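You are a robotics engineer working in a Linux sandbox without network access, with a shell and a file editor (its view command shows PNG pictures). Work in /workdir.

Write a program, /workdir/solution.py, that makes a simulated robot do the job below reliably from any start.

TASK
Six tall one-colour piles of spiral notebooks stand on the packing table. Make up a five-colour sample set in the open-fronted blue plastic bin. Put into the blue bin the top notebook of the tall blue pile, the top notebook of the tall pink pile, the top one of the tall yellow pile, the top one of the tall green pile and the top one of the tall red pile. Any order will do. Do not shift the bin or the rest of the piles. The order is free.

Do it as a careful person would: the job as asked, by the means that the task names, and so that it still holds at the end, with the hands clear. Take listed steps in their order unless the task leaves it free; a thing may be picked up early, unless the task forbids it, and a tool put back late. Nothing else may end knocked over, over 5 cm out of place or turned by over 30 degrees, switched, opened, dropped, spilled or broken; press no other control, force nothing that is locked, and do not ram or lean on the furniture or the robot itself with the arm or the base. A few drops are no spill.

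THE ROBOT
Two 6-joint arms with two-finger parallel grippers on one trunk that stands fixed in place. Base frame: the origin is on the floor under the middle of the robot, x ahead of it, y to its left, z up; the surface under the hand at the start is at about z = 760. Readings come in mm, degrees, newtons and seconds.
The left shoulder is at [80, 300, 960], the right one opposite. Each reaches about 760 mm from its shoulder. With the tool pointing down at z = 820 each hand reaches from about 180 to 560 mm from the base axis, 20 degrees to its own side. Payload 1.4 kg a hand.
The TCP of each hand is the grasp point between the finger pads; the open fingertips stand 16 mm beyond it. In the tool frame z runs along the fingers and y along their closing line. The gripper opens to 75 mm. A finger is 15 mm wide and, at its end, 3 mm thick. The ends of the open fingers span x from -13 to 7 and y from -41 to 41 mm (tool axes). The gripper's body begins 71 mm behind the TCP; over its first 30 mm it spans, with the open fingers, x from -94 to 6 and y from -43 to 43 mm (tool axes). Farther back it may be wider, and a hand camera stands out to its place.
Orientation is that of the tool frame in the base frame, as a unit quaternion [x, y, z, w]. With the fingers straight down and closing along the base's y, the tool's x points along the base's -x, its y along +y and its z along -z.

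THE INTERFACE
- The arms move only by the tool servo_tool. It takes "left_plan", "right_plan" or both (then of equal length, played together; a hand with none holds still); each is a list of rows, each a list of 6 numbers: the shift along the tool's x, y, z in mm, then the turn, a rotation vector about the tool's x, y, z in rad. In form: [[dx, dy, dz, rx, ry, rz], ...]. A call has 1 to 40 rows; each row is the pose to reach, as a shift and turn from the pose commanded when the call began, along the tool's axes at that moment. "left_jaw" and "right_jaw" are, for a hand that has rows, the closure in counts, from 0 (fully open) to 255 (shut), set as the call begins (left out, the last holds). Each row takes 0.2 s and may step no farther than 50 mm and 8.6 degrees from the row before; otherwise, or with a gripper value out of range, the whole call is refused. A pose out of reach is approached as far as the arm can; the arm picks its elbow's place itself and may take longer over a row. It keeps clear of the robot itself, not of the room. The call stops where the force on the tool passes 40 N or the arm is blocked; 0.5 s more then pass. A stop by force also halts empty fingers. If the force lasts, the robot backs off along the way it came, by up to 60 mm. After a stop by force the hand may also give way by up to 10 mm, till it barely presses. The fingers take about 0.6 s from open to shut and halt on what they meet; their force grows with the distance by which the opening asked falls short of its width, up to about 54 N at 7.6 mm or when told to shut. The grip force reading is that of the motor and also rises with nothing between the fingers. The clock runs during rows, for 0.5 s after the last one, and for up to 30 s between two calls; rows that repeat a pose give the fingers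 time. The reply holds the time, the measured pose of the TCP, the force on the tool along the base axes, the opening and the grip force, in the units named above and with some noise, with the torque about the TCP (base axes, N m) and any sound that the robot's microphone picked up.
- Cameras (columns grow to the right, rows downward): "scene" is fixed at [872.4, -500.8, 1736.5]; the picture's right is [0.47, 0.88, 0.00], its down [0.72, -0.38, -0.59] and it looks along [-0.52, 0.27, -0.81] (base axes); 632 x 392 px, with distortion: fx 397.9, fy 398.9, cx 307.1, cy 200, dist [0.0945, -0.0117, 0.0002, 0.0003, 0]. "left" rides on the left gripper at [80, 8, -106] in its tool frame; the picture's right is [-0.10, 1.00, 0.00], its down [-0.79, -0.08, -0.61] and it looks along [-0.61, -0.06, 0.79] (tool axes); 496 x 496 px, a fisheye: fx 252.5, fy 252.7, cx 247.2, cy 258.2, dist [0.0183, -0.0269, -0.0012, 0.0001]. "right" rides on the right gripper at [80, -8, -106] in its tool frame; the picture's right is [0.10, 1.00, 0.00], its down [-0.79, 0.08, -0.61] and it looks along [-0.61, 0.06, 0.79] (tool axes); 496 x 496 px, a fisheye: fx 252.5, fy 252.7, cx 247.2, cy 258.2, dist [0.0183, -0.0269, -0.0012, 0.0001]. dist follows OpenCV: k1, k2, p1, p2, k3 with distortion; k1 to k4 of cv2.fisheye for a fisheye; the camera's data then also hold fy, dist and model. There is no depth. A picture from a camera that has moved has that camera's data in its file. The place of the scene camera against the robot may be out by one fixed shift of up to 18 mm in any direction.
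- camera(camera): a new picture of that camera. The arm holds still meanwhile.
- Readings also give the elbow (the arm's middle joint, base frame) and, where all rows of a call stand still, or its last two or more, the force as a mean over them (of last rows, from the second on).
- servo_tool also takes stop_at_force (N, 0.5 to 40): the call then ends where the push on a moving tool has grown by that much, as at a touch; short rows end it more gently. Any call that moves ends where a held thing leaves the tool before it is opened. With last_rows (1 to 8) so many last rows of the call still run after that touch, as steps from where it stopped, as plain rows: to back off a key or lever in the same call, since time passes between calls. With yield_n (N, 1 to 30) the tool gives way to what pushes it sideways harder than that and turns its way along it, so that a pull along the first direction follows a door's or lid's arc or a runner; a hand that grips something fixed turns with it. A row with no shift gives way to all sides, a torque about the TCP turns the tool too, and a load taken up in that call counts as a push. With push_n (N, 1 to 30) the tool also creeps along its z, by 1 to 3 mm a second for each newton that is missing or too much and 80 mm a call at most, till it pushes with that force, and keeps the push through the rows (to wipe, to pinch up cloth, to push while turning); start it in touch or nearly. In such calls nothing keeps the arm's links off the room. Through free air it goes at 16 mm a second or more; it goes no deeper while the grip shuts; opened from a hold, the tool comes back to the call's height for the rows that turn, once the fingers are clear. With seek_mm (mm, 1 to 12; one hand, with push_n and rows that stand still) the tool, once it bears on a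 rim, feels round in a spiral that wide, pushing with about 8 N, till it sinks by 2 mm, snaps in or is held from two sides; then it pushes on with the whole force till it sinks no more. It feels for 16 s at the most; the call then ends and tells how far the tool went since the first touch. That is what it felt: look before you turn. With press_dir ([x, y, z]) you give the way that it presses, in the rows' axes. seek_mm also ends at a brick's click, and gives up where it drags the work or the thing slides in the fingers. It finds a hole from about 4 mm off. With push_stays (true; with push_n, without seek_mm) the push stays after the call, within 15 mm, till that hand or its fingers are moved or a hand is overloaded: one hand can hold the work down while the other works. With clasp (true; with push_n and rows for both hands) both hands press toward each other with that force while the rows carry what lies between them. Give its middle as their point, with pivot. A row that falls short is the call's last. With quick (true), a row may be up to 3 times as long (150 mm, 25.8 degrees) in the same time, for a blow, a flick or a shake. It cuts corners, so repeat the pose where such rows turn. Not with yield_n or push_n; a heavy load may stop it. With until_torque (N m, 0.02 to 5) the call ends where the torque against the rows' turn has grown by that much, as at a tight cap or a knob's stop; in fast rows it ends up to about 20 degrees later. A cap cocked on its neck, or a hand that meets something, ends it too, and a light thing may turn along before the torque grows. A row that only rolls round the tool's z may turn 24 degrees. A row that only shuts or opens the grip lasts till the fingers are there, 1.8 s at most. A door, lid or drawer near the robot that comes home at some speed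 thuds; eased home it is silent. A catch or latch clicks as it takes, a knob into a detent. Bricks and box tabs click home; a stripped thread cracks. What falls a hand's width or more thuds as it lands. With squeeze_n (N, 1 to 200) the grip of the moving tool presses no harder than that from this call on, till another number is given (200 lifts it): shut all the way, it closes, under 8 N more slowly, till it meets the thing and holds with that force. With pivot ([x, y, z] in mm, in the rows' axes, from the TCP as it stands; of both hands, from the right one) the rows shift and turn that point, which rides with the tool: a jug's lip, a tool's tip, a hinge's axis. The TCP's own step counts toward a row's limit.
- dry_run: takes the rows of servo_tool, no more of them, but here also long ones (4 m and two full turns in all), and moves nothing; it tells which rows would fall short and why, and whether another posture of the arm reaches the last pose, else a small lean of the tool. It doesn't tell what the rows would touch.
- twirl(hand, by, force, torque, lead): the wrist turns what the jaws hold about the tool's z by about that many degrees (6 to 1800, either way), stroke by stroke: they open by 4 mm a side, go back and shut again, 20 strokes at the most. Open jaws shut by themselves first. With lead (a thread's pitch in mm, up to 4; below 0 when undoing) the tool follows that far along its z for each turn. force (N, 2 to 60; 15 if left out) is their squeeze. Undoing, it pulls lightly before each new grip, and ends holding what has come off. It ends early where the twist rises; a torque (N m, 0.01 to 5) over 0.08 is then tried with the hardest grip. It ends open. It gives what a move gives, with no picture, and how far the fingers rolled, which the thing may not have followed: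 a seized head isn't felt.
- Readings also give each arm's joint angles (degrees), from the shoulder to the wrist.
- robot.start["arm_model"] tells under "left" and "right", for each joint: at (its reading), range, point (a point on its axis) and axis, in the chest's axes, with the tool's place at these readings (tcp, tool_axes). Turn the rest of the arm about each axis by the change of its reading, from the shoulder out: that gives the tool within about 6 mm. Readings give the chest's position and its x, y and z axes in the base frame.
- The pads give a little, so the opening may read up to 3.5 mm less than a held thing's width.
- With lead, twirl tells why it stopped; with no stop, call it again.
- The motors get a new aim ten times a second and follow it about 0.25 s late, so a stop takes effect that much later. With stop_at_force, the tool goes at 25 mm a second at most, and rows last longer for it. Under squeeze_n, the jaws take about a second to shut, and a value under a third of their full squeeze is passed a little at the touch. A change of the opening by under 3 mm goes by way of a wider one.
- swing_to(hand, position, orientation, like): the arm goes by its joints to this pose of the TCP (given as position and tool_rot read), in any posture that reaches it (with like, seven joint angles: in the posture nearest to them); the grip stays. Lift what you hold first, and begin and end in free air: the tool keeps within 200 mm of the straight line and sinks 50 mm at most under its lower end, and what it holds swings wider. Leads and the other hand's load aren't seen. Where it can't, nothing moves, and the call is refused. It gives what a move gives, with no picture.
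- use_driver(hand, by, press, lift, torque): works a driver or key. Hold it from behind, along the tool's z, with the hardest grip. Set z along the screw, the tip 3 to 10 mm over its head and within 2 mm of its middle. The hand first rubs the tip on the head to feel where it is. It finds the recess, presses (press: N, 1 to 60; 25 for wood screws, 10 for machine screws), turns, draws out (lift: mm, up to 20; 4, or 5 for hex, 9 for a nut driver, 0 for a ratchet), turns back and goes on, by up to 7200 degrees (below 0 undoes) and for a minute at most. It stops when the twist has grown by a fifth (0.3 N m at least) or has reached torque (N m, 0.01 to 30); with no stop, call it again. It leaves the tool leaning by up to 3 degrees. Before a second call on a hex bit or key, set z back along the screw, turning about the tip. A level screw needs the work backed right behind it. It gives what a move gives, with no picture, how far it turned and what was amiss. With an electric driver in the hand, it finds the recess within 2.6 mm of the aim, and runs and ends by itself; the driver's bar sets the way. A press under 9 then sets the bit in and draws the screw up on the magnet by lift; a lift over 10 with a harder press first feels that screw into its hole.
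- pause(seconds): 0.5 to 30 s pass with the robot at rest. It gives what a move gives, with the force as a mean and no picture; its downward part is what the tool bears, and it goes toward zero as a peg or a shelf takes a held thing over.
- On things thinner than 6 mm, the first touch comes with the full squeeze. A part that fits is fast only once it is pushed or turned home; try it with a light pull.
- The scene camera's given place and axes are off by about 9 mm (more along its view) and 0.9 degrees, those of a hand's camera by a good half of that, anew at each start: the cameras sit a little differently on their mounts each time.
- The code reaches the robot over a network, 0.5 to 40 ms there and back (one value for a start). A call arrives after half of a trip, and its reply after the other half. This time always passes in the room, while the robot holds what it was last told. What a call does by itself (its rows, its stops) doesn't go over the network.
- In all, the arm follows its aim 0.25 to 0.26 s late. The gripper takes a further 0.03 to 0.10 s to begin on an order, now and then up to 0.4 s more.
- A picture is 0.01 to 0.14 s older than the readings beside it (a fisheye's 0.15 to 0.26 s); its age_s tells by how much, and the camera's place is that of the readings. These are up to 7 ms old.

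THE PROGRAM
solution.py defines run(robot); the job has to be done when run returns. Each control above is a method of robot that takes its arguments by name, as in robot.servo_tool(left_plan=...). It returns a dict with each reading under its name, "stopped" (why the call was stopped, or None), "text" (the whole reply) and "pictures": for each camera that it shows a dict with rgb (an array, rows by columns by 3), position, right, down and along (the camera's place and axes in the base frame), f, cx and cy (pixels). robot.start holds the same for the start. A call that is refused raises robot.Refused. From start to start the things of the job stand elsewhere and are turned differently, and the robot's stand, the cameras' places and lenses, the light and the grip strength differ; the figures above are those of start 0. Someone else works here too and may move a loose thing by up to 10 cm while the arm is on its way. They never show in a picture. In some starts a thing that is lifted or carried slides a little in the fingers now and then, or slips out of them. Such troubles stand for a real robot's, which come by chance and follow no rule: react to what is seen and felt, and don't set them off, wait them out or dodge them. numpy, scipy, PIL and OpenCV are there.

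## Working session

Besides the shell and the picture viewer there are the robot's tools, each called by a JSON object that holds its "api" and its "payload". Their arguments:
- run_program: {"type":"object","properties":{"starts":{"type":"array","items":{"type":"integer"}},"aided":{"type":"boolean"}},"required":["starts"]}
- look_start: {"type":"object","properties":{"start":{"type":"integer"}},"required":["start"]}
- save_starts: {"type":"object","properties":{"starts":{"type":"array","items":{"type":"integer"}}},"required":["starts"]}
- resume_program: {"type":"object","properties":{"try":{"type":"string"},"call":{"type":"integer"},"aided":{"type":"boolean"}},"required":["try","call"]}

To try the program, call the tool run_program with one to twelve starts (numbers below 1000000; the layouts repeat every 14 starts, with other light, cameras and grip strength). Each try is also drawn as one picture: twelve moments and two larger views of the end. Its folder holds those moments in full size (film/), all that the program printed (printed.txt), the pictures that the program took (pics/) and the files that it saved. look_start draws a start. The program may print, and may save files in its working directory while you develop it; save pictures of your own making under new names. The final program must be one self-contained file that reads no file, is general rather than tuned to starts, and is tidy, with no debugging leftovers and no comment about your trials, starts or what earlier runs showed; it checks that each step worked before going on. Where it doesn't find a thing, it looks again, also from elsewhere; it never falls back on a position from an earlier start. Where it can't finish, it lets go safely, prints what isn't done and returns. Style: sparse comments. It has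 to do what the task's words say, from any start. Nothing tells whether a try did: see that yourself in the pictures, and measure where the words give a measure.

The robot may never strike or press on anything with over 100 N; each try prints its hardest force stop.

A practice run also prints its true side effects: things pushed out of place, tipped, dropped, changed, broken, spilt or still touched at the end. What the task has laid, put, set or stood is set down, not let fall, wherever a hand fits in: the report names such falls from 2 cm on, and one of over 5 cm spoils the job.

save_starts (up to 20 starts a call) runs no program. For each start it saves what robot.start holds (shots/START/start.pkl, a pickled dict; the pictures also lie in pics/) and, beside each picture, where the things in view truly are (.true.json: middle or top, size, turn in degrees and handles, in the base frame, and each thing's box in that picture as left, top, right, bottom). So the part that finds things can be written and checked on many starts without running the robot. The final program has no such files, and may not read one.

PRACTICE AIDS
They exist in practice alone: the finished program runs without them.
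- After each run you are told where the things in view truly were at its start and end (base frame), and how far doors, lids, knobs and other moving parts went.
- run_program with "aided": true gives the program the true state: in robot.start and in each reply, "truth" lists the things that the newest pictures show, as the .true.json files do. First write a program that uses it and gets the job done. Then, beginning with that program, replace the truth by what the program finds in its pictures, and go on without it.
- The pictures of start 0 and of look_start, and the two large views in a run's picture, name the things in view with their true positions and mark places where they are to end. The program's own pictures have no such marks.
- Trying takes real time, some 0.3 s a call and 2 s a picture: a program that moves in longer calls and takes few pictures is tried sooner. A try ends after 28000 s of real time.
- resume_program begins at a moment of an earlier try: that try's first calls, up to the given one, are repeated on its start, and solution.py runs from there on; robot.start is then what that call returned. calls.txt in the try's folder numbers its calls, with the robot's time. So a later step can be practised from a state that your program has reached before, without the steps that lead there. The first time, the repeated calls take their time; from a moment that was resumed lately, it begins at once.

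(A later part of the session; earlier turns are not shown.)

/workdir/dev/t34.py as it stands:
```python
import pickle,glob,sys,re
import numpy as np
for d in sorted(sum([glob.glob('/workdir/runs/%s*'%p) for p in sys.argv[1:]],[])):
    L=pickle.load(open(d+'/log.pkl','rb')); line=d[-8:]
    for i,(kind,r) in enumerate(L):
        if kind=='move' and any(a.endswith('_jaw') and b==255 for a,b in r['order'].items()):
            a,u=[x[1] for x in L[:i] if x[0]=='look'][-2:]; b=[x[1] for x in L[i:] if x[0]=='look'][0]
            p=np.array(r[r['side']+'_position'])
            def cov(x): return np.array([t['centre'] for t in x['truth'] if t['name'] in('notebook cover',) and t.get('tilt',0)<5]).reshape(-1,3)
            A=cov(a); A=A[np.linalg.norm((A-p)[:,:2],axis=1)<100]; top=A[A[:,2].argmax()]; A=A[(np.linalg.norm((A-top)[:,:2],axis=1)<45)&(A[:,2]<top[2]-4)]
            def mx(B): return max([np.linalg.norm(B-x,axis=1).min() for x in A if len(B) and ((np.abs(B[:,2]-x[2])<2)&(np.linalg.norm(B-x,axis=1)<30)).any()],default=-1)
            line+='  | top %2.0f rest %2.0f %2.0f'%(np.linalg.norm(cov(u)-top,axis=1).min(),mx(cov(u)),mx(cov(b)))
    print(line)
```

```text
truly, at the start (base frame, mm): spiral notebook middle [715.0, -25.0, 906.0], turned 90.0 degrees; parts bin middle [457.0, 362.0, 822.0], turned 100.0 degrees; spiral notebook middle [720.0, 78.0, 906.0], turned 90.0 degrees; spiral notebook middle [715.0, 192.0, 896.0], turned 90.0 degrees; spiral notebook middle [719.0, 422.0, 924.0], turned 90.0 degrees; spiral notebook middle [714.0, 312.0, 916.0], turned 90.0 degrees; far ear of the mailer box flap middle [572.0, -249.0, 826.0], turned to 0.0 degrees (shut 95.0, open 0.0); mailer box flap middle [681.0, -245.0, 826.0], turned to 0.1 degrees (shut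 100.0, open 0.0); exercise book middle [688.0, -357.0, 832.0], turned -70.0 degrees; wrapped exercise book pack middle [696.0, -332.0, 854.0], turned -68.0 degrees; notebook cover middle [714.0, 317.0, 919.0], turned to -0.0 degrees (shut 0.0, open 185.0); mailer box lid middle [696.0, -401.0, 826.0], turned to -0.0 degrees (shut 0.0, open 170.0); mailer box middle [696.0, -398.0, 792.0], turned 95.0 degrees; notebook cover middle [715.0, 196.0, 900.0], turned to -0.0 degrees (shut 0.0, open 185.0); notebook cover middle [732.0, 323.0, 900.0], turned to -0.0 degrees (shut 0.0, open 185.0); spiral notebook middle [732.0, 328.0, 896.0], turned -90.0 degrees
truly, at the end (base frame, mm): parts bin middle [457.0, 362.0, 822.0], turned 100.0 degrees; spiral notebook middle [500.0, 380.0, 789.0], turned 96.0 degrees; spiral notebook middle [497.0, 391.0, 809.0], turned 95.0 degrees; notebook cover middle [496.0, 396.0, 812.0], turned to -0.0 degrees (shut 0.0, open 185.0); notebook cover middle [499.0, 398.0, 801.0], turned to -0.0 degrees (shut 0.0, open 185.0); notebook cover middle [499.0, 385.0, 793.0], turned to -0.0 degrees (shut 0.0, open 185.0); far ear of the mailer box flap middle [572.0, -249.0, 826.0], turned to 0.0 degrees (shut 95.0, open 0.0); exercise book middle [688.0, -357.0, 832.0], turned -70.0 degrees; mailer box lid middle [696.0, -401.0, 826.0], turned to -0.0 degrees (shut 0.0, open 170.0); notebook cover middle [744.0, 423.0, 918.0], turned to -0.0 degrees (shut 0.0, open 185.0); wrapped exercise book pack middle [696.0, -332.0, 854.0], turned -68.0 degrees; spiral notebook middle [743.0, 418.0, 913.0], turned 86.0 degrees; notebook cover middle [744.0, 430.0, 909.0], turned to -0.0 degrees (shut 0.0, open 185.0); spiral notebook middle [744.0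, 435.0, 905.0], turned -94.0 degrees; stiff spiral notebook middle [743.0, 419.0, 896.0], turned 88.0 degrees; stiff spiral notebook middle [746.0, 435.0, 888.0], turned -94.0 degrees
truly, parts that move: far ear of the mailer box flap turns from 95 (shut) to 0 (open) degrees: 0 at the start, 0 to 0 on the way, 0 at the end; mailer box flap turns from 100 (shut) to 0 (open) degrees: 0.1 at the start, 0.1 to 0.1 on the way, 0.1 at the end; notebook cover turns from 0 (shut) to 185 (open) degrees: -0 at the start, -0 to -0 on the way, -0 at the end; mailer box lid turns from 0 (shut) to 170 (open) degrees: -0 at the start, -0 to -0 on the way, -0 at the end; notebook cover turns from 0 (shut) to 185 (open) degrees: -0 at the start, -0 to -0 on the way, -0 at the end; notebook cover turns from 0 (shut) to 185 (open) degrees: -0 at the start, -0 to -0 on the way, -0 at the end; notebook cover turns from 0 (shut) to 185 (open) degrees: -0 at the start, -0 to -0 on the way, -0 at the end; notebook cover turns from 0 (shut) to 185 (open) degrees: -0 at the start, -0 to -0 on the way, -0 at the end
All five notebooks lie in the bin.

start 106: the program ran to its end; ended at 247 s after 151 calls; force stops 0; side effects: none; picture: runs/013_start106/film.png
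truly, at the start (base frame, mm): spiral notebook middle [715.0, -75.0, 906.0], turned 90.0 degrees; parts bin middle [390.0, 99.0, 822.0], turned -45.0 degrees; spiral notebook middle [720.0, 28.0, 906.0], turned 90.0 degrees; spiral notebook middle [715.0, 142.0, 896.0], turned 90.0 degrees; spiral notebook middle [719.0, 372.0, 924.0], turned 90.0 degrees; spiral notebook middle [714.0, 262.0, 916.0], turned 90.0 degrees; far ear of the mailer box flap middle [572.0, -299.0, 826.0], turned to 0.0 degrees (shut 95.0, open 0.0); mailer box flap middle [681.0, -295.0, 826.0], turned to 0.1 degrees (shut 100.0, open 0.0); wrapped exercise book pack middle [696.0, -382.0, 854.0], turned -68.0 degrees; exercise book middle [688.0, -407.0, 832.0], turned -70.0 degrees; notebook cover middle [714.0, 267.0, 919.0], turned to -0.0 degrees (shut 0.0, open 185.0); notebook cover middle [719.0, 376.0, 928.0], turned to -0.0 degrees (shut 0.0, open 185.0); spiral notebook middle [732.0, 278.0, 896.0], turned -90.0 degrees; notebook cover middle [732.0, 273.0, 900.0], turned to -0.0 degrees (shut 0.0, open 185.0); stiff spiral notebook middle [733.0, 277.0, 878.0], turned -88.0 degrees; stiff spiral notebook middle [736.0, 277.0, 861.0], turned -90.0 degrees
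truly, at the end (base frame, mm): parts bin middle [390.0, 99.0, 822.0], turned -45.0 degrees; spiral notebook middle [426.0, 133.0, 790.0], turned 135.0 degrees; spiral notebook middle [417.0, 139.0, 810.0], turned 134.0 degrees; spiral notebook middle [400.0, 142.0, 798.0], turned 130.0 degrees; far ear of the mailer box flap middle [572.0, -299.0, 826.0], turned to 0.0 degrees (shut 95.0, open 0.0); notebook cover middle [413.0, 143.0, 813.0], turned to -0.0 degrees (shut 0.0, open 185.0); notebook cover middle [396.0, 146.0, 801.0], turned to -0.0 degrees (shut 0.0, open 185.0); notebook cover middle [422.0, 137.0, 794.0], turned to -0.0 degrees (shut 0.0, open 185.0); exercise book middle [688.0, -407.0, 832.0], turned -70.0 degrees; wrapped exercise book pack middle [696.0, -382.0, 854.0], turned -68.0 degrees; mailer box lid middle [696.0, -451.0, 826.0], turned to -0.0 degrees (shut 0.0, open 170.0); notebook cover middle [744.0, 373.0, 918.0], turned to -0.0 degrees (shut 0.0, open 185.0); notebook cover middle [744.0, 380.0, 909.0], turned to -0.0 degrees (shut 0.0, open 185.0); spiral notebook middle [744.0, 385.0, 905.0], turned -94.0 degrees; spiral notebook middle [744.0, 368.0, 913.0], turned 86.0 degrees; binding coil middle [689.0, 658.0, 886.0], turned -176.0 degrees
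truly, parts that move: far ear of the mailer box flap turns from 95 (shut) to 0 (open) degrees: 0 at the start, 0 to 0 on the way, 0 at the end; mailer box flap turns from 100 (shut) to 0 (open) degrees: 0.1 at the start, 0.1 to 0.1 on the way, 0.1 at the end; notebook cover turns from 0 (shut) to 185 (open) degrees: -0 at the start, -0 to -0 on the way, -0 at the end; notebook cover turns from 0 (shut) to 185 (open) degrees: -0 at the start, -0 to -0 on the way, -0 at the end; notebook cover turns from 0 (shut) to 185 (open) degrees: -0 at the start, -0 to -0 on the way, -0 at the end; mailer box lid turns from 0 (shut) to 170 (open) degrees: -0 at the start, -0 to -0 on the way, -0 at the end; notebook cover turns from 0 (shut) to 185 (open) degrees: -0 at the start, -0 to -0 on the way, -0 at the end; notebook cover turns from 0 (shut) to 185 (open) degrees: -0 at the start, -0 to -0 on the way, -0 at the end
All five notebooks lie in the bin.

start 107: the program ran to its end; ended at 266 s after 152 calls; force stops 0; side effects: none; picture: runs/013_start107/film.png
truly, at the start (base frame, mm): spiral notebook middle [715.0, -125.0, 906.0], turned 90.0 degrees; parts bin middle [392.0, 56.0, 822.0], turned 175.0 degrees; spiral notebook middle [720.0, -22.0, 906.0], turned 90.0 degrees; spiral notebook middle [715.0, 92.0, 896.0], turned 90.0 degrees; spiral notebook middle [719.0, 322.0, 924.0], turned 90.0 degrees; spiral notebook middle [714.0, 212.0, 916.0], turned 90.0 degrees; far ear of the mailer box flap middle [572.0, -349.0, 826.0], turned to 0.0 degrees (shut 95.0, open 0.0); mailer box flap middle [681.0, -345.0, 826.0], turned to 0.1 degrees (shut 100.0, open 0.0); notebook cover middle [719.0, 326.0, 928.0], turned to -0.0 degrees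 (shut 0.0, open 185.0); wrapped exercise book pack middle [696.0, -432.0, 854.0], turned -68.0 degrees; notebook cover middle [714.0, 217.0, 919.0], turned to -0.0 degrees (shut 0.0, open 185.0); exercise book middle [688.0, -457.0, 832.0], turned -70.0 degrees; spiral notebook middle [732.0, 228.0, 896.0], turned -90.0 degrees; stiff spiral notebook middle [733.0, 227.0, 878.0], turned -88.0 degrees; notebook cover middle [732.0, 223.0, 900.0], turned to -0.0 degrees (shut 0.0, open 185.0); stiff spiral notebook middle [743.0, 320.0, 896.0], turned 88.0 degrees
truly, at the end (base frame, mm): spiral notebook middle [377.0, 101.0, 769.0], turned 170.0 degrees; parts bin middle [392.0, 56.0, 822.0], turned 175.0 degrees; spiral notebook middle [384.0, 97.0, 779.0], turned 168.0 degrees; spiral notebook middle [380.0, 100.0, 790.0], turned 173.0 degrees; spiral notebook middle [378.0, 6.0, 802.0], turned -6.0 degrees; spiral notebook middle [386.0, 10.0, 793.0], turned 4.0 degrees; far ear of the mailer box flap middle [572.0, -349.0, 826.0], turned to 0.0 degrees (shut 95.0, open 0.0); wrapped exercise book pack middle [696.0, -432.0, 854.0], turned -68.0 degrees; binding coil middle [689.0, 608.0, 886.0], turned -176.0 degrees; exercise book middle [688.0, -457.0, 832.0], turned -70.0 degrees; mailer box lid middle [696.0, -501.0, 826.0], turned to -0.0 degrees (shut 0.0, open 170.0); binding coil middle [704.0, 609.0, 886.0], turned -176.0 degrees; mailer box flap middle [681.0, -345.0, 826.0], turned to 0.1 degrees (shut 100.0, open 0.0); binding coil middle [718.0, 610.0, 886.0], turned -176.0 degrees; ream of copy paper middle [699.0, 617.0, 842.0], turned 93.0 degrees; notebook cover middle [771.0, 453.0, 944.0], turned to -0.0 degrees (shut 0.0, open 185.0)
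truly, parts that move: far ear of the mailer box flap turns from 95 (shut) to 0 (open) degrees: 0 at the start, 0 to 0 on the way, 0 at the end; mailer box flap turns from 100 (shut) to 0 (open) degrees: 0.1 at the start, 0.1 to 0.1 on the way, 0.1 at the end; notebook cover turns from 0 (shut) to 185 (open) degrees: -0 at the start, -0 to -0 on the way, -0 at the end; notebook cover turns from 0 (shut) to 185 (open) degrees: -0 at the start, -0 to -0 on the way, -0 at the end; notebook cover turns from 0 (shut) to 185 (open) degrees: -0 at the start, -0 to -0 on the way, -0 at the end; notebook cover turns from 0 (shut) to 185 (open) degrees: -0 at the start, -0 to -0 on the way, -0 at the end; mailer box lid turns from 0 (shut) to 170 (open) degrees: -0 at the start, -0 to -0 on the way, -0 at the end; notebook cover turns from 0 (shut) to 185 (open) degrees: -0 at the start, -0 to -0 on the way, -0 at the end
All five notebooks lie in the bin.

start 108: the program ran to its end; ended at 240 s after 146 calls; force stops 0; side effects: none; picture: runs/013_start108/film.png
truly, at the start (base frame, mm): spiral notebook middle [417.0, -523.0, 906.0], turned 45.0 degrees; parts bin middle [344.0, -140.0, 822.0], turned 109.0 degrees; spiral notebook middle [494.0, -454.0, 906.0], turned 45.0 degrees; spiral notebook middle [570.0, -370.0, 896.0], turned 45.0 degrees; spiral notebook middle [736.0, -210.0, 924.0], turned 45.0 degrees; spiral notebook middle [654.0, -284.0, 916.0], turned 45.0 degrees; far ear of the mailer box flap middle [158.0, -581.0, 826.0], turned to 0.0 degrees (shut 95.0, open 0.0); mailer box flap middle [238.0, -655.0, 826.0], turned to 0.1 degrees (shut 100.0, open 0.0); wrapped exercise book pack middle [187.0, -727.0, 854.0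], turned -113.0 degrees; exercise book middle [163.0, -739.0, 832.0], turned -115.0 degrees; mailer box lid middle [138.0, -776.0, 826.0], turned to -0.0 degrees (shut 0.0, open 170.0); near ear of the mailer box flap middle [325.0, -719.0, 826.0], turned to 0.0 degrees (shut 95.0, open 0.0); mailer box middle [140.0, -774.0, 792.0], turned 50.0 degrees; notebook cover middle [420.0, -520.0, 910.0], turned to -0.0 degrees (shut 0.0, open 185.0); spiral notebook middle [432.0, -547.0, 895.0], turned 55.0 degrees; stiff spiral notebook middle [435.0, -545.0, 878.0], turned 55.0 degrees
truly, at the end (base frame, mm): parts bin middle [344.0, -140.0, 822.0], turned 109.0 degrees; spiral notebook middle [387.0, -130.0, 789.0], turned 114.0 degrees; spiral notebook middle [377.0, -106.0, 806.0], turned 107.0 degrees; spiral notebook middle [384.0, -129.0, 800.0], turned 123.0 degrees; notebook cover middle [434.0, -543.0, 900.0], turned to -0.0 degrees (shut 0.0, open 185.0); spiral notebook middle [431.0, -547.0, 896.0], turned 55.0 degrees; notebook cover middle [441.0, -537.0, 891.0], turned to -0.0 degrees (shut 0.0, open 185.0); spiral notebook middle [443.0, -533.0, 887.0], turned -123.0 degrees; stiff spiral notebook middle [434.0, -545.0, 878.0], turned 55.0 degrees; stiff spiral notebook middle [446.0, -532.0, 870.0], turned -124.0 degrees; stiff spiral notebook middle [438.0, -545.0, 861.0], turned 55.0 degrees; spiral notebook middle [513.0, -469.0, 896.0], turned 50.0 degrees; notebook cover middle [516.0, -465.0, 900.0], turned to -0.0 degrees (shut 0.0, open 185.0); stiff spiral notebook middle [449.0, -532.0, 852.0], turned -125.0 degrees; notebook cover middle [518.0, -459.0, 891.0], turned to -0.0 degrees (shut 0.0, open 185.0); stiff spiral notebook middle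 [439.0, -544.0, 843.0], turned 53.0 degrees
truly, parts that move: far ear of the mailer box flap turns from 95 (shut) to 0 (open) degrees: 0 at the start, 0 to 0 on the way, 0 at the end; mailer box flap turns from 100 (shut) to 0 (open) degrees: 0.1 at the start, 0.1 to 0.1 on the way, 0.1 at the end; mailer box lid turns from 0 (shut) to 170 (open) degrees: -0 at the start, -0 to -0 on the way, -0 at the end; near ear of the mailer box flap turns from 95 (shut) to 0 (open) degrees: 0 at the start, 0 to 0 on the way, 0 at the end; notebook cover turns from 0 (shut) to 185 (open) degrees: -0 at the start, -0 to -0 on the way, -0 at the end; notebook cover turns from 0 (shut) to 185 (open) degrees: -0 at the start, -0 to -0 on the way, -0 at the end; notebook cover turns from 0 (shut) to 185 (open) degrees: -0 at the start, -0 to -0 on the way, -0 at the end; notebook cover turns from 0 (shut) to 185 (open) degrees: -0 at the start, -0 to -0 on the way, -0 at the end
All five notebooks lie in the bin.

start 110: the program ran to its end; ended at 268 s after 151 calls; force stops 0; side effects: none; picture: runs/013_start110/film.png
truly, at the start (base frame, mm): spiral notebook middle [715.0, -175.0, 906.0], turned 90.0 degrees; parts bin middle [374.0, -140.0, 822.0], turned -173.0 degrees; spiral notebook middle [720.0, -72.0, 906.0], turned 90.0 degrees; spiral notebook middle [715.0, 42.0, 896.0], turned 90.0 degrees; spiral notebook middle [719.0, 272.0, 924.0], turned 90.0 degrees; spiral notebook middle [714.0, 162.0, 916.0], turned 90.0 degrees; far ear of the mailer box flap middle [572.0, -399.0, 826.0], turned to 0.0 degrees (shut 95.0, open 0.0); mailer box flap middle [681.0, -395.0, 826.0], turned to 0.1 degrees (shut 100.0, open 0.0); notebook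 cover middle [715.0, -170.0, 910.0], turned to -0.0 degrees (shut 0.0, open 185.0); wrapped exercise book pack middle [696.0, -482.0, 854.0], turned -68.0 degrees; spiral notebook middle [742.0, -181.0, 895.0], turned 100.0 degrees; stiff spiral notebook middle [743.0, -178.0, 878.0], turned 100.0 degrees; notebook cover middle [741.0, -177.0, 900.0], turned to -0.0 degrees (shut 0.0, open 185.0); stiff spiral notebook middle [745.0, -176.0, 861.0], turned 100.0 degrees; notebook cover middle [741.0, -168.0, 891.0], turned to -0.0 degrees (shut 0.0, open 185.0); stiff spiral notebook middle [746.0, -174.0, 843.0], turned 98.0 degrees
truly, at the end (base frame, mm): spiral notebook middle [353.0, -95.0, 769.0], turned -173.0 degrees; parts bin middle [374.0, -140.0, 822.0], turned -173.0 degrees; spiral notebook middle [362.0, -100.0, 779.0], turned -173.0 degrees; spiral notebook middle [357.0, -99.0, 791.0], turned -179.0 degrees; spiral notebook middle [369.0, -192.0, 801.0], turned 7.0 degrees; spiral notebook middle [369.0, -186.0, 792.0], turned 18.0 degrees; far ear of the mailer box flap middle [572.0, -399.0, 826.0], turned to 0.0 degrees (shut 95.0, open 0.0); notebook cover middle [374.0, -192.0, 805.0], turned to -0.0 degrees (shut 0.0, open 185.0); notebook cover middle [374.0, -186.0, 796.0], turned to -0.0 degrees (shut 0.0, open 185.0); wrapped exercise book pack middle [696.0, -482.0, 854.0], turned -68.0 degrees; exercise book middle [688.0, -507.0, 832.0], turned -70.0 degrees; mailer box flap middle [681.0, -395.0, 826.0], turned to 0.1 degrees (shut 100.0, open 0.0); mailer box lid middle [696.0, -551.0, 826.0], turned to -0.0 degrees (shut 0.0, open 170.0); notebook cover middle [352.0, -100.0, 794.0], turned to -0.0 degrees (shut 0.0, open 185.0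); notebook cover middle [771.0, 403.0, 944.0], turned to -0.0 degrees (shut 0.0, open 185.0); spiral notebook middle [771.0, 398.0, 940.0], turned 84.0 degrees
truly, parts that move: far ear of the mailer box flap turns from 95 (shut) to 0 (open) degrees: 0 at the start, 0 to 0 on the way, 0 at the end; mailer box flap turns from 100 (shut) to 0 (open) degrees: 0.1 at the start, 0.1 to 0.1 on the way, 0.1 at the end; notebook cover turns from 0 (shut) to 185 (open) degrees: -0 at the start, -0 to -0 on the way, -0 at the end; notebook cover turns from 0 (shut) to 185 (open) degrees: -0 at the start, -0 to -0 on the way, -0 at the end; notebook cover turns from 0 (shut) to 185 (open) degrees: -0 at the start, -0 to -0 on the way, -0 at the end; mailer box lid turns from 0 (shut) to 170 (open) degrees: -0 at the start, -0 to -0 on the way, -0 at the end; notebook cover turns from 0 (shut) to 185 (open) degrees: -0 at the start, -0 to -0 on the way, -0 at the end; notebook cover turns from 0 (shut) to 185 (open) degrees: -0 at the start, -0 to -0 on the way, -0 at the end
All five notebooks lie in the bin.

start 111: the program ran to its end; ended at 227 s after 152 calls; force stops 0; side effects: none; picture: runs/013_start111/film.png
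truly, at the start (base frame, mm): spiral notebook middle [488.0, -594.0, 906.0], turned 45.0 degrees; parts bin middle [530.0, -47.0, 822.0], turned -133.0 degrees; spiral notebook middle [564.0, -525.0, 906.0], turned 45.0 degrees; spiral notebook middle [641.0, -441.0, 896.0], turned 45.0 degrees; spiral notebook middle [806.0, -281.0, 924.0], turned 45.0 degrees; spiral notebook middle [725.0, -355.0, 916.0], turned 45.0 degrees; far ear of the mailer box flap middle [228.0, -652.0, 826.0], turned to 0.0 degrees (shut 95.0, open 0.0); mailer box flap middle [309.0, -725.0, 826.0], turned to 0.1 degrees (shut 100.0, open 0.0); wrapped exercise book pack middle [257.0, -798.0, 854.0], turned -113.0 degrees; exercise book middle [234.0, -810.0, 832.0], turned -115.0 degrees; mailer box lid middle [209.0, -847.0, 826.0], turned to -0.0 degrees (shut 0.0, open 170.0); mailer box middle [211.0, -844.0, 792.0], turned 50.0 degrees; near ear of the mailer box flap middle [396.0, -790.0, 826.0], turned to 0.0 degrees (shut 95.0, open 0.0); notebook cover middle [491.0, -591.0, 910.0], turned to -0.0 degrees (shut 0.0, open 185.0); spiral notebook middle [502.0, -618.0, 895.0], turned 55.0 degrees; notebook cover middle [505.0, -614.0, 900.0], turned to -0.0 degrees (shut 0.0, open 185.0)
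truly, at the end (base frame, mm): parts bin middle [530.0, -47.0, 822.0], turned -133.0 degrees; spiral notebook middle [564.0, -77.0, 789.0], turned 52.0 degrees; spiral notebook middle [579.0, -56.0, 805.0], turned 48.0 degrees; spiral notebook middle [561.0, -81.0, 799.0], turned 51.0 degrees; notebook cover middle [505.0, -614.0, 900.0], turned to -0.0 degrees (shut 0.0, open 185.0); spiral notebook middle [502.0, -618.0, 896.0], turned 55.0 degrees; notebook cover middle [511.0, -608.0, 891.0], turned to -0.0 degrees (shut 0.0, open 185.0); spiral notebook middle [514.0, -604.0, 887.0], turned -123.0 degrees; stiff spiral notebook middle [505.0, -616.0, 878.0], turned 55.0 degrees; stiff spiral notebook middle [516.0, -603.0, 870.0], turned -124.0 degrees; spiral notebook middle [584.0, -540.0, 896.0], turned 50.0 degrees; stiff spiral notebook middle [508.0, -616.0, 861.0], turned 55.0 degrees; notebook cover middle [587.0, -536.0, 900.0], turned to -0.0 degrees (shut 0.0, open 185.0); stiff spiral notebook middle [519.0, -603.0, 852.0], turned -125.0 degrees; notebook cover middle [589.0, -529.0, 891.0], turned to -0.0 degrees (shut 0.0, open 185.0); spiral notebook middle [592.0, -526.0, 888.0], turned -130.0 degrees
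truly, parts that move: far ear of the mailer box flap turns from 95 (shut) to 0 (open) degrees: 0 at the start, 0 to 0 on the way, 0 at the end; mailer box flap turns from 100 (shut) to 0 (open) degrees: 0.1 at the start, 0.1 to 0.1 on the way, 0.1 at the end; mailer box lid turns from 0 (shut) to 170 (open) degrees: -0 at the start, -0 to -0 on the way, -0 at the end; near ear of the mailer box flap turns from 95 (shut) to 0 (open) degrees: 0 at the start, 0 to 0 on the way, 0 at the end; notebook cover turns from 0 (shut) to 185 (open) degrees: -0 at the start, -0 to -0 on the way, -0 at the end; notebook cover turns from 0 (shut) to 185 (open) degrees: -0 at the start, -0 to -0 on the way, -0 at the end; notebook cover turns from 0 (shut) to 185 (open) degrees: -0 at the start, -0 to -0 on the way, -0 at the end; notebook cover turns from 0 (shut) to 185 (open) degrees: -0 at the start, -0 to -0 on the way, -0 at the end
All five notebooks lie in the bin.

start 112: the program ran to its end; ended at 293 s after 163 calls; force stops 0; side effects: none; picture: runs/013_start112/film.png
truly, at the start (base frame, mm): spiral notebook middle [417.0, -523.0, 906.0], turned 45.0 degrees; parts bin middle [425.0, 8.0, 822.0], turned -159.0 degrees; spiral notebook middle [494.0, -454.0, 906.0], turned 45.0 degrees; spiral notebook middle [570.0, -370.0, 896.0], turned 45.0 degrees; spiral notebook middle [736.0, -210.0, 924.0], turned 45.0 degrees; spiral notebook middle [654.0, -284.0, 916.0], turned 45.0 degrees; far ear of the mailer box flap middle [158.0, -581.0, 826.0], turned to 0.0 degrees (shut 95.0, open 0.0); mailer box flap middle [238.0, -655.0, 826.0], turned to 0.1 degrees (shut 100.0, open 0.0); wrapped exercise book pack middle [187.0, -727.0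, 854.0], turned -113.0 degrees; exercise book middle [163.0, -739.0, 832.0], turned -115.0 degrees; notebook cover middle [420.0, -520.0, 910.0], turned to -0.0 degrees (shut 0.0, open 185.0); near ear of the mailer box flap middle [325.0, -719.0, 826.0], turned to 0.0 degrees (shut 95.0, open 0.0); mailer box lid middle [138.0, -776.0, 826.0], turned to -0.0 degrees (shut 0.0, open 170.0); spiral notebook middle [432.0, -547.0, 895.0], turned 55.0 degrees; stiff spiral notebook middle [435.0, -545.0, 878.0], turned 55.0 degrees; notebook cover middle [434.0, -543.0, 900.0], turned to -0.0 degrees (shut 0.0, open 185.0)
truly, at the end (base frame, mm): parts bin middle [423.0, 13.0, 822.0], turned -160.0 degrees; spiral notebook middle [390.0, 49.0, 787.0], turned 12.0 degrees; spiral notebook middle [416.0, 62.0, 808.0], turned 20.0 degrees; spiral notebook middle [398.0, 49.0, 798.0], turned 11.0 degrees; notebook cover middle [434.0, -543.0, 900.0], turned to -0.0 degrees (shut 0.0, open 185.0); spiral notebook middle [431.0, -547.0, 896.0], turned 55.0 degrees; notebook cover middle [441.0, -537.0, 891.0], turned to -0.0 degrees (shut 0.0, open 185.0); spiral notebook middle [443.0, -533.0, 887.0], turned -123.0 degrees; stiff spiral notebook middle [434.0, -545.0, 878.0], turned 55.0 degrees; stiff spiral notebook middle [446.0, -532.0, 870.0], turned -124.0 degrees; spiral notebook middle [513.0, -469.0, 896.0], turned 50.0 degrees; notebook cover middle [516.0, -465.0, 900.0], turned to -0.0 degrees (shut 0.0, open 185.0); stiff spiral notebook middle [438.0, -545.0, 861.0], turned 55.0 degrees; notebook cover middle [518.0, -459.0, 891.0], turned to -0.0 degrees (shut 0.0, open 185.0); stiff spiral notebook middle [449.0, -532.0, 852.0], turned -125.0 degrees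; stiff spiral notebook middle [514.0, -468.0, 878.0], turned 51.0 degrees
truly, parts that move: far ear of the mailer box flap turns from 95 (shut) to 0 (open) degrees: 0 at the start, 0 to 0 on the way, 0 at the end; mailer box flap turns from 100 (shut) to 0 (open) degrees: 0.1 at the start, 0.1 to 0.1 on the way, 0.1 at the end; notebook cover turns from 0 (shut) to 185 (open) degrees: -0 at the start, -0 to -0 on the way, -0 at the end; near ear of the mailer box flap turns from 95 (shut) to 0 (open) degrees: 0 at the start, 0 to 0 on the way, 0 at the end; mailer box lid turns from 0 (shut) to 170 (open) degrees: -0 at the start, -0 to -0 on the way, -0 at the end; notebook cover turns from 0 (shut) to 185 (open) degrees: -0 at the start, -0 to -0 on the way, -0 at the end; notebook cover turns from 0 (shut) to 185 (open) degrees: -0 at the start, -0 to -0 on the way, -0 at the end; notebook cover turns from 0 (shut) to 185 (open) degrees: -0 at the start, -0 to -0 on the way, -0 at the end
All five notebooks lie in the bin.

start 113: the program ran to its end; ended at 255 s after 145 calls; force stops 0; side effects: none; picture: runs/013_start113/film.png
truly, at the start (base frame, mm): spiral notebook middle [715.0, -175.0, 906.0], turned 90.0 degrees; parts bin middle [321.0, -118.0, 822.0], turned 180.0 degrees; spiral notebook middle [720.0, -72.0, 906.0], turned 90.0 degrees; spiral notebook middle [715.0, 42.0, 896.0], turned 90.0 degrees; spiral notebook middle [719.0, 272.0, 924.0], turned 90.0 degrees; spiral notebook middle [714.0, 162.0, 916.0], turned 90.0 degrees; far ear of the mailer box flap middle [572.0, -399.0, 826.0], turned to 0.0 degrees (shut 95.0, open 0.0); mailer box flap middle [681.0, -395.0, 826.0], turned to 0.1 degrees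 (shut 100.0, open 0.0); notebook cover middle [719.0, 276.0, 928.0], turned to -0.0 degrees (shut 0.0, open 185.0); notebook cover middle [714.0, 167.0, 919.0], turned to -0.0 degrees (shut 0.0, open 185.0); notebook cover middle [715.0, -170.0, 910.0], turned to -0.0 degrees (shut 0.0, open 185.0); stiff spiral notebook middle [744.0, 286.0, 870.0], turned -92.0 degrees; stiff spiral notebook middle [743.0, 270.0, 896.0], turned 88.0 degrees; spiral notebook middle [744.0, 286.0, 905.0], turned -94.0 degrees; notebook cover middle [744.0, 281.0, 909.0], turned to -0.0 degrees (shut 0.0, open 185.0); stiff spiral notebook middle [744.0, 286.0, 852.0], turned -92.0 degrees
truly, at the end (base frame, mm): parts bin middle [321.0, -118.0, 822.0], turned 179.0 degrees; spiral notebook middle [304.0, -74.0, 791.0], turned 175.0 degrees; spiral notebook middle [307.0, -169.0, 803.0], turned -2.0 degrees; spiral notebook middle [316.0, -166.0, 794.0], turned 5.0 degrees; far ear of the mailer box flap middle [572.0, -399.0, 826.0], turned to 0.0 degrees (shut 95.0, open 0.0); notebook cover middle [311.0, -170.0, 807.0], turned to -0.0 degrees (shut 0.0, open 185.0); notebook cover middle [321.0, -167.0, 798.0], turned to -0.0 degrees (shut 0.0, open 185.0); wrapped exercise book pack middle [696.0, -482.0, 854.0], turned -68.0 degrees; exercise book middle [688.0, -507.0, 832.0], turned -70.0 degrees; mailer box flap middle [681.0, -395.0, 826.0], turned to 0.1 degrees (shut 100.0, open 0.0); mailer box lid middle [696.0, -551.0, 826.0], turned to -0.0 degrees (shut 0.0, open 170.0); notebook cover middle [771.0, 403.0, 944.0], turned to -0.0 degrees (shut 0.0, open 185.0); spiral notebook middle [771.0, 398.0, 940.0], turned 84.0 degrees; notebook cover middle [770.0, 402.0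, 926.0], turned to -0.0 degrees (shut 0.0, open 185.0); spiral notebook middle [773.0, 413.0, 931.0], turned -96.0 degrees; spiral notebook middle [769.0, 397.0, 922.0], turned 83.0 degrees
truly, parts that move: far ear of the mailer box flap turns from 95 (shut) to 0 (open) degrees: 0 at the start, 0 to 0 on the way, 0 at the end; mailer box flap turns from 100 (shut) to 0 (open) degrees: 0.1 at the start, 0.1 to 0.1 on the way, 0.1 at the end; notebook cover turns from 0 (shut) to 185 (open) degrees: -0 at the start, -0 to -0 on the way, -0 at the end; notebook cover turns from 0 (shut) to 185 (open) degrees: -0 at the start, -0 to -0 on the way, -0 at the end; notebook cover turns from 0 (shut) to 185 (open) degrees: -0 at the start, -0 to -0 on the way, -0 at the end; notebook cover turns from 0 (shut) to 185 (open) degrees: -0 at the start, -0 to -0 on the way, -0 at the end; notebook cover turns from 0 (shut) to 185 (open) degrees: -0 at the start, -0 to -0 on the way, -0 at the end; notebook cover turns from 0 (shut) to 185 (open) degrees: -0 at the start, -0 to -0 on the way, -0 at the end
All five notebooks lie in the bin.

start 114: the program ran to its end; ended at 230 s after 150 calls; force stops 0; side effects: none; picture: runs/013_start114/film.png
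truly, at the start (base frame, mm): spiral notebook middle [417.0, -594.0, 906.0], turned 45.0 degrees; parts bin middle [492.0, -18.0, 822.0], turned -145.0 degrees; spiral notebook middle [494.0, -525.0, 906.0], turned 45.0 degrees; spiral notebook middle [570.0, -441.0, 896.0], turned 45.0 degrees; spiral notebook middle [736.0, -281.0, 924.0], turned 45.0 degrees; spiral notebook middle [654.0, -355.0, 916.0], turned 45.0 degrees; far ear of the mailer box flap middle [158.0, -652.0, 826.0], turned to 0.0 degrees (shut 95.0, open 0.0); mailer box flap middle [238.0, -725.0, 826.0], turned to 0.1 degrees (shut 100.0, open 0.0); wrapped exercise book pack middle [187.0, -798.0, 854.0], turned -113.0 degrees; exercise book middle [163.0, -810.0, 832.0], turned -115.0 degrees; near ear of the mailer box flap middle [325.0, -790.0, 826.0], turned to 0.0 degrees (shut 95.0, open 0.0); mailer box lid middle [138.0, -847.0, 826.0], turned to -0.0 degrees (shut 0.0, open 170.0); mailer box middle [140.0, -844.0, 792.0], turned 50.0 degrees; notebook cover middle [420.0, -591.0, 910.0], turned to -0.0 degrees (shut 0.0, open 185.0); spiral notebook middle [432.0, -618.0, 895.0], turned 55.0 degrees; notebook cover middle [434.0, -614.0, 900.0], turned to -0.0 degrees (shut 0.0, open 185.0)
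truly, at the end (base frame, mm): spiral notebook middle [520.0, -52.0, 769.0], turned 41.0 degrees; parts bin middle [492.0, -18.0, 822.0], turned -145.0 degrees; spiral notebook middle [528.0, -44.0, 790.0], turned 41.0 degrees; spiral notebook middle [531.0, -40.0, 809.0], turned 41.0 degrees; spiral notebook middle [534.0, -38.0, 798.0], turned 41.0 degrees; notebook cover middle [434.0, -614.0, 900.0], turned to -0.0 degrees (shut 0.0, open 185.0); notebook cover middle [441.0, -608.0, 891.0], turned to -0.0 degrees (shut 0.0, open 185.0); spiral notebook middle [431.0, -618.0, 896.0], turned 55.0 degrees; spiral notebook middle [443.0, -603.0, 887.0], turned -123.0 degrees; notebook cover middle [516.0, -536.0, 900.0], turned to -0.0 degrees (shut 0.0, open 185.0); spiral notebook middle [513.0, -539.0, 896.0], turned 50.0 degrees; stiff spiral notebook middle [434.0, -616.0, 878.0], turned 55.0 degrees; notebook cover middle [518.0, -529.0, 891.0], turned to -0.0 degrees (shut 0.0, open 185.0); stiff spiral notebook middle [446.0, -603.0, 870.0], turned -124.0 degrees; spiral notebook middle [521.0, -526.0, 888.0], turned -130.0 degrees; stiff spiral notebook middle [514.0, -539.0, 878.0], turned 51.0 degrees
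truly, parts that move: far ear of the mailer box flap turns from 95 (shut) to 0 (open) degrees: 0 at the start, 0 to 0 on the way, 0 at the end; mailer box flap turns from 100 (shut) to 0 (open) degrees: 0.1 at the start, 0.1 to 0.1 on the way, 0.1 at the end; near ear of the mailer box flap turns from 95 (shut) to 0 (open) degrees: 0 at the start, 0 to 0 on the way, 0 at the end; mailer box lid turns from 0 (shut) to 170 (open) degrees: -0 at the start, -0 to -0 on the way, -0 at the end; notebook cover turns from 0 (shut) to 185 (open) degrees: -0 at the start, -0 to -0 on the way, -0 at the end; notebook cover turns from 0 (shut) to 185 (open) degrees: -0 at the start, -0 to -0 on the way, -0 at the end; notebook cover turns from 0 (shut) to 185 (open) degrees: -0 at the start, -0 to -0 on the way, -0 at the end; notebook cover turns from 0 (shut) to 185 (open) degrees: -0 at the start, -0 to -0 on the way, -0 at the end
All five notebooks lie in the bin.
```

```bash
cd /workdir/runs; ls | tail -12 | tr '\n' ' '; sed -n '/above red/,$p' 013_start104/notes.txt | cut -c1-170 | grep -v bias
```

```text
013_start101 013_start103 013_start104 013_start105 013_start106 013_start107 013_start108 013_start110 013_start111 013_start112 013_start113 013_start114 above red left (1, 25, -10) 0.82 [-7.5 -6.3 23.3  3.1 -0.8  0.6]
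sight 0.88 [  4.8 -10.1  -5.7  -2.7  -0.   -0. ]
before [-1.  -0.5 -1.5 -0.3 -0.2 -0.2]
sight 0.86 [ 0.3  0.   0.5 -0.2 -0.1 -0. ]
edge [-2.9 -0.4 -0.6  0.2 -0.   0.4]
sight 0.87 [ 0.9 -2.  -1.  -0.5  0.1 -0.3]
under [ 0.9 -1.7 -0.9] [-0.5  1.7 -1.5  0.1  0.   0. ]
gap 7.60
!! STOP 224.90 stopped in row 8 (left hand): the held thing left the tool; the commanded pose is now the measured one
SETBACK red the left arm stopped: stopped in row 8 (left hand): the held thing left the tool; the commanded pose is now the measured one
bin 0.84 [-2.3 -0.6  0.6  0.1  0.4  0.2]
area 0.00
bin 0.85 [ 0.1  0.3  0.1  0.1  1.  -0.2]
area 0.00
bin 0.85 [0.5 0.4 0.8 0.4 1.2 0. ]
area 0.00
SETBACK red the notebook does not show in the bin
choose left (1, 25, 0) 7.91
above red left (1, 25, 0) 0.84 [-10.3  -1.7  -6.4  -0.4   1.    2.6]
sight 0.87 [-1.3 -3.3  0.7  0.3 -1.5  0.8]
before [ 0.2  0.4 -0.7 -0.5  0.1 -0.2]
sight 0.85 [-0.2 -0.6  0.6 -0.1 -0.2 -0. ]
edge [-1.4 -0.7 -0.5 -0.1 -0.2 -0. ]
sight 0.83 [ 0.2 -0.2 -1.   0.1  0.2 -0.1]
under [ 0.1 -0.1 -0.7] [-1.8 -2.1 -0.9  0.3  0.4  0.1]
gap 7.60
!! STOP 256.10 stopped in row 8 (left hand): the held thing left the tool; the commanded pose is now the measured one
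SETBACK red the left arm stopped: stopped in row 8 (left hand): the held thing left the tool; the commanded pose is now the measured one
bin 0.84 [-0.7  0.5 -0.9  0.8 -1.8  0.1]
area 0.00
bin 0.86 [-0.6  0.5  0.4  1.2 -1.  -0.1]
area 0.00
bin 0.89 [-3.3  1.4  5.7  0.8  2.2 -0.8]
area 0.00
SETBACK red the notebook does not show in the bin
choose left (1, 20, 0) 10.87
above red left (1, 20, 0) 0.86 [-10.6   5.5   0.2   1.1  -0.    1.9]
sight 0.87 [-1.5  0.4  0.3 -0.1 -1.4  1.1]
before [-0.1 -2.3  0.4  0.2  0.1  0.1]
sight 0.86 [ 0.1 -3.3  0.8  0.  -0.  -0.3]
edge [-1.5  0.6  0.2 -0.  -0.2  0. ]
sight 0.82 [-0.1 -0.1 -0.8  0.1 -0.   0.1]
under [-0.1 -0.2 -0.9] [-0.8 -1.7 -2.1 -0.1  0.   0. ]
gap 8.00
  true away [643.0, 373.0, 1007.0] 20 [980.0, 1035.0] [-20.9  -0.   69.8]
(1, 0, 58, 1) 5.82 7
bin 0.79 [ 3.9 -2.9 -0.4  0.3 -1.7  0.8]
(1, -8, 50, 1) 6.04 2
bin 0.78 [-0.4 -0.6 -0.1 -0.6  0.9  0.6]
deepest [2.5 1.3 3.8] 804.00
  true down [446.0, 226.0, 858.0] 48 [807.0, 910.0] [-21.7   2.4  69.6]
laid [-1.4 -0.1 -1.6 -0.  -0.1  0.1]
bin 0.83 [ 1.2  0.7 -0.7  0.1 -0.4 -0.3]
area 112.80
wall 652.64 [446.6677737236023, 152.22743105888367] 41.34
```

```bash
cd /workdir/runs; grep -H -E 'WEAK|SETBACK|anywhere|find_|!!' 013*/notes.txt | cut -c1-150; grep -h survey 013*/notes.txt | cut -c1-12 | tr '\n' ' '; echo; grep -h '^area' 013*/notes.txt | cut -c6-9 | sort -n | tr '\n' ' '; echo; grep -c 'true bin' 013*/notes.txt | tr '\n' ' '; grep 'true bin' 013_start112/notes.txt 013_start113/notes.txt; cd ../dev; python3 t34.py 013
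```

```text
013_start104/notes.txt:!! STOP 224.90 stopped in row 8 (left hand): the held thing left the tool; the commanded pose is now the measured one
013_start104/notes.txt:SETBACK red the left arm stopped: stopped in row 8 (left hand): the held thing left the tool; the commanded pose is now the mea
013_start104/notes.txt:SETBACK red the notebook does not show in the bin
013_start104/notes.txt:!! STOP 256.10 stopped in row 8 (left hand): the held thing left the tool; the commanded pose is now the measured one
013_start104/notes.txt:SETBACK red the left arm stopped: stopped in row 8 (left hand): the held thing left the tool; the commanded pose is now the mea
013_start104/notes.txt:SETBACK red the notebook does not show in the bin
013_start107/notes.txt:find_pile ['blue', 'pink', 'yellow', 'green', 'red']
survey 0.71  survey 0.92  survey 0.80  survey 0.94  survey 0.89  survey 0.94  survey 0.92  survey 0.94  survey 0.90  survey 0.91  survey 0.93  survey 0.96  
0.00 0.00 0.00 0.00 0.00 0.00 68.4 69.6 73.6 73.9 78.5 78.7 79.3 80.1 80.9 81.1 81.1 82.0 82.4 82.8 83.6 83.8 85.1 85.6 85.6 85.6 85.7 86.7 86.8 86.8 87.6 88.1 89.1 89.2 89.4 89.7 89.9 90.2 90.5 90.5 90.8 91.3 92.1 92.1 92.6 92.9 93.2 93.4 93.6 96.0 96.3 96.8 97.1 98.2 99.5 99.6 100. 100. 100. 101. 103. 103. 107. 108. 109. 112. 
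013_start101/notes.txt:1 013_start103/notes.txt:1 013_start104/notes.txt:1 013_start105/notes.txt:1 013_start106/notes.txt:1 013_start107/notes.txt:1 013_start108/notes.txt:1 013_start110/notes.txt:1 013_start111/notes.txt:1 013_start112/notes.txt:3 013_start113/notes.txt:2 013_start114/notes.txt:1 013_start112/notes.txt:  true bin ([425.0, 8.0, 822.0], -159.0)
013_start112/notes.txt:  true bin ([422.0, 12.0, 822.0], -160.0)
013_start112/notes.txt:  true bin ([423.0, 13.0, 822.0], -160.0)
013_start113/notes.txt:  true bin ([321.0, -118.0, 822.0], 180.0)
013_start113/notes.txt:  true bin ([321.0, -118.0, 822.0], 179.0)
start101  | top  0 rest  0  0  | top  0 rest  0  0  | top  0 rest  0  1  | top  1 rest  1  2  | top  0 rest  0  1
start103  | top  0 rest  0  0  | top  0 rest  0  0  | top  0 rest  0  1  | top  0 rest  0  1  | top  0 rest  0  1
start104  | top  0 rest  0  0  | top  0 rest  0  1  | top  0 rest  0  1  | top  0 rest  0  1  | top  0 rest  0 -1  | top  0 rest  0 -1  | top  0 rest -1 -1
start105  | top  0 rest  0  0  | top  0 rest  0  0  | top  0 rest  0  1  | top  0 rest  0  1  | top  0 rest  0  1
start106  | top  0 rest  0  0  | top  0 rest  0  0  | top  0 rest  0  1  | top  0 rest  1  1  | top  0 rest  0  1
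start107  | top  0 rest  0  0  | top  0 rest  0  0  | top  0 rest  0  1  | top  0 rest  0  1  | top  0 rest  0  1
start108  | top  0 rest  0  0  | top  0 rest  0  1  | top  0 rest  0  1  | top  0 rest  0  1  | top  0 rest  0  2
start110  | top  0 rest  0  0  | top  0 rest  0  0  | top  0 rest  0  1  | top  2 rest  3  3  | top  0 rest  0  1
start111  | top  0 rest  0  1  | top  0 rest  0  0  | top  0 rest  0  1  | top  0 rest  0  1  | top  0 rest  0  1
start112  | top  0 rest  0  0  | top  0 rest  0  1  | top  0 rest  0  1  | top  0 rest  0  1  | top  0 rest  0  2
start113  | top  0 rest  0  0  | top  0 rest  0  0  | top  0 rest  0  1  | top  0 rest  1  1  | top  0 rest  0  1
start114  | top  0 rest  0  1  | top  0 rest  0  0  | top  0 rest  0  1  | top  0 rest  0  1  | top  0 rest  0  2
```

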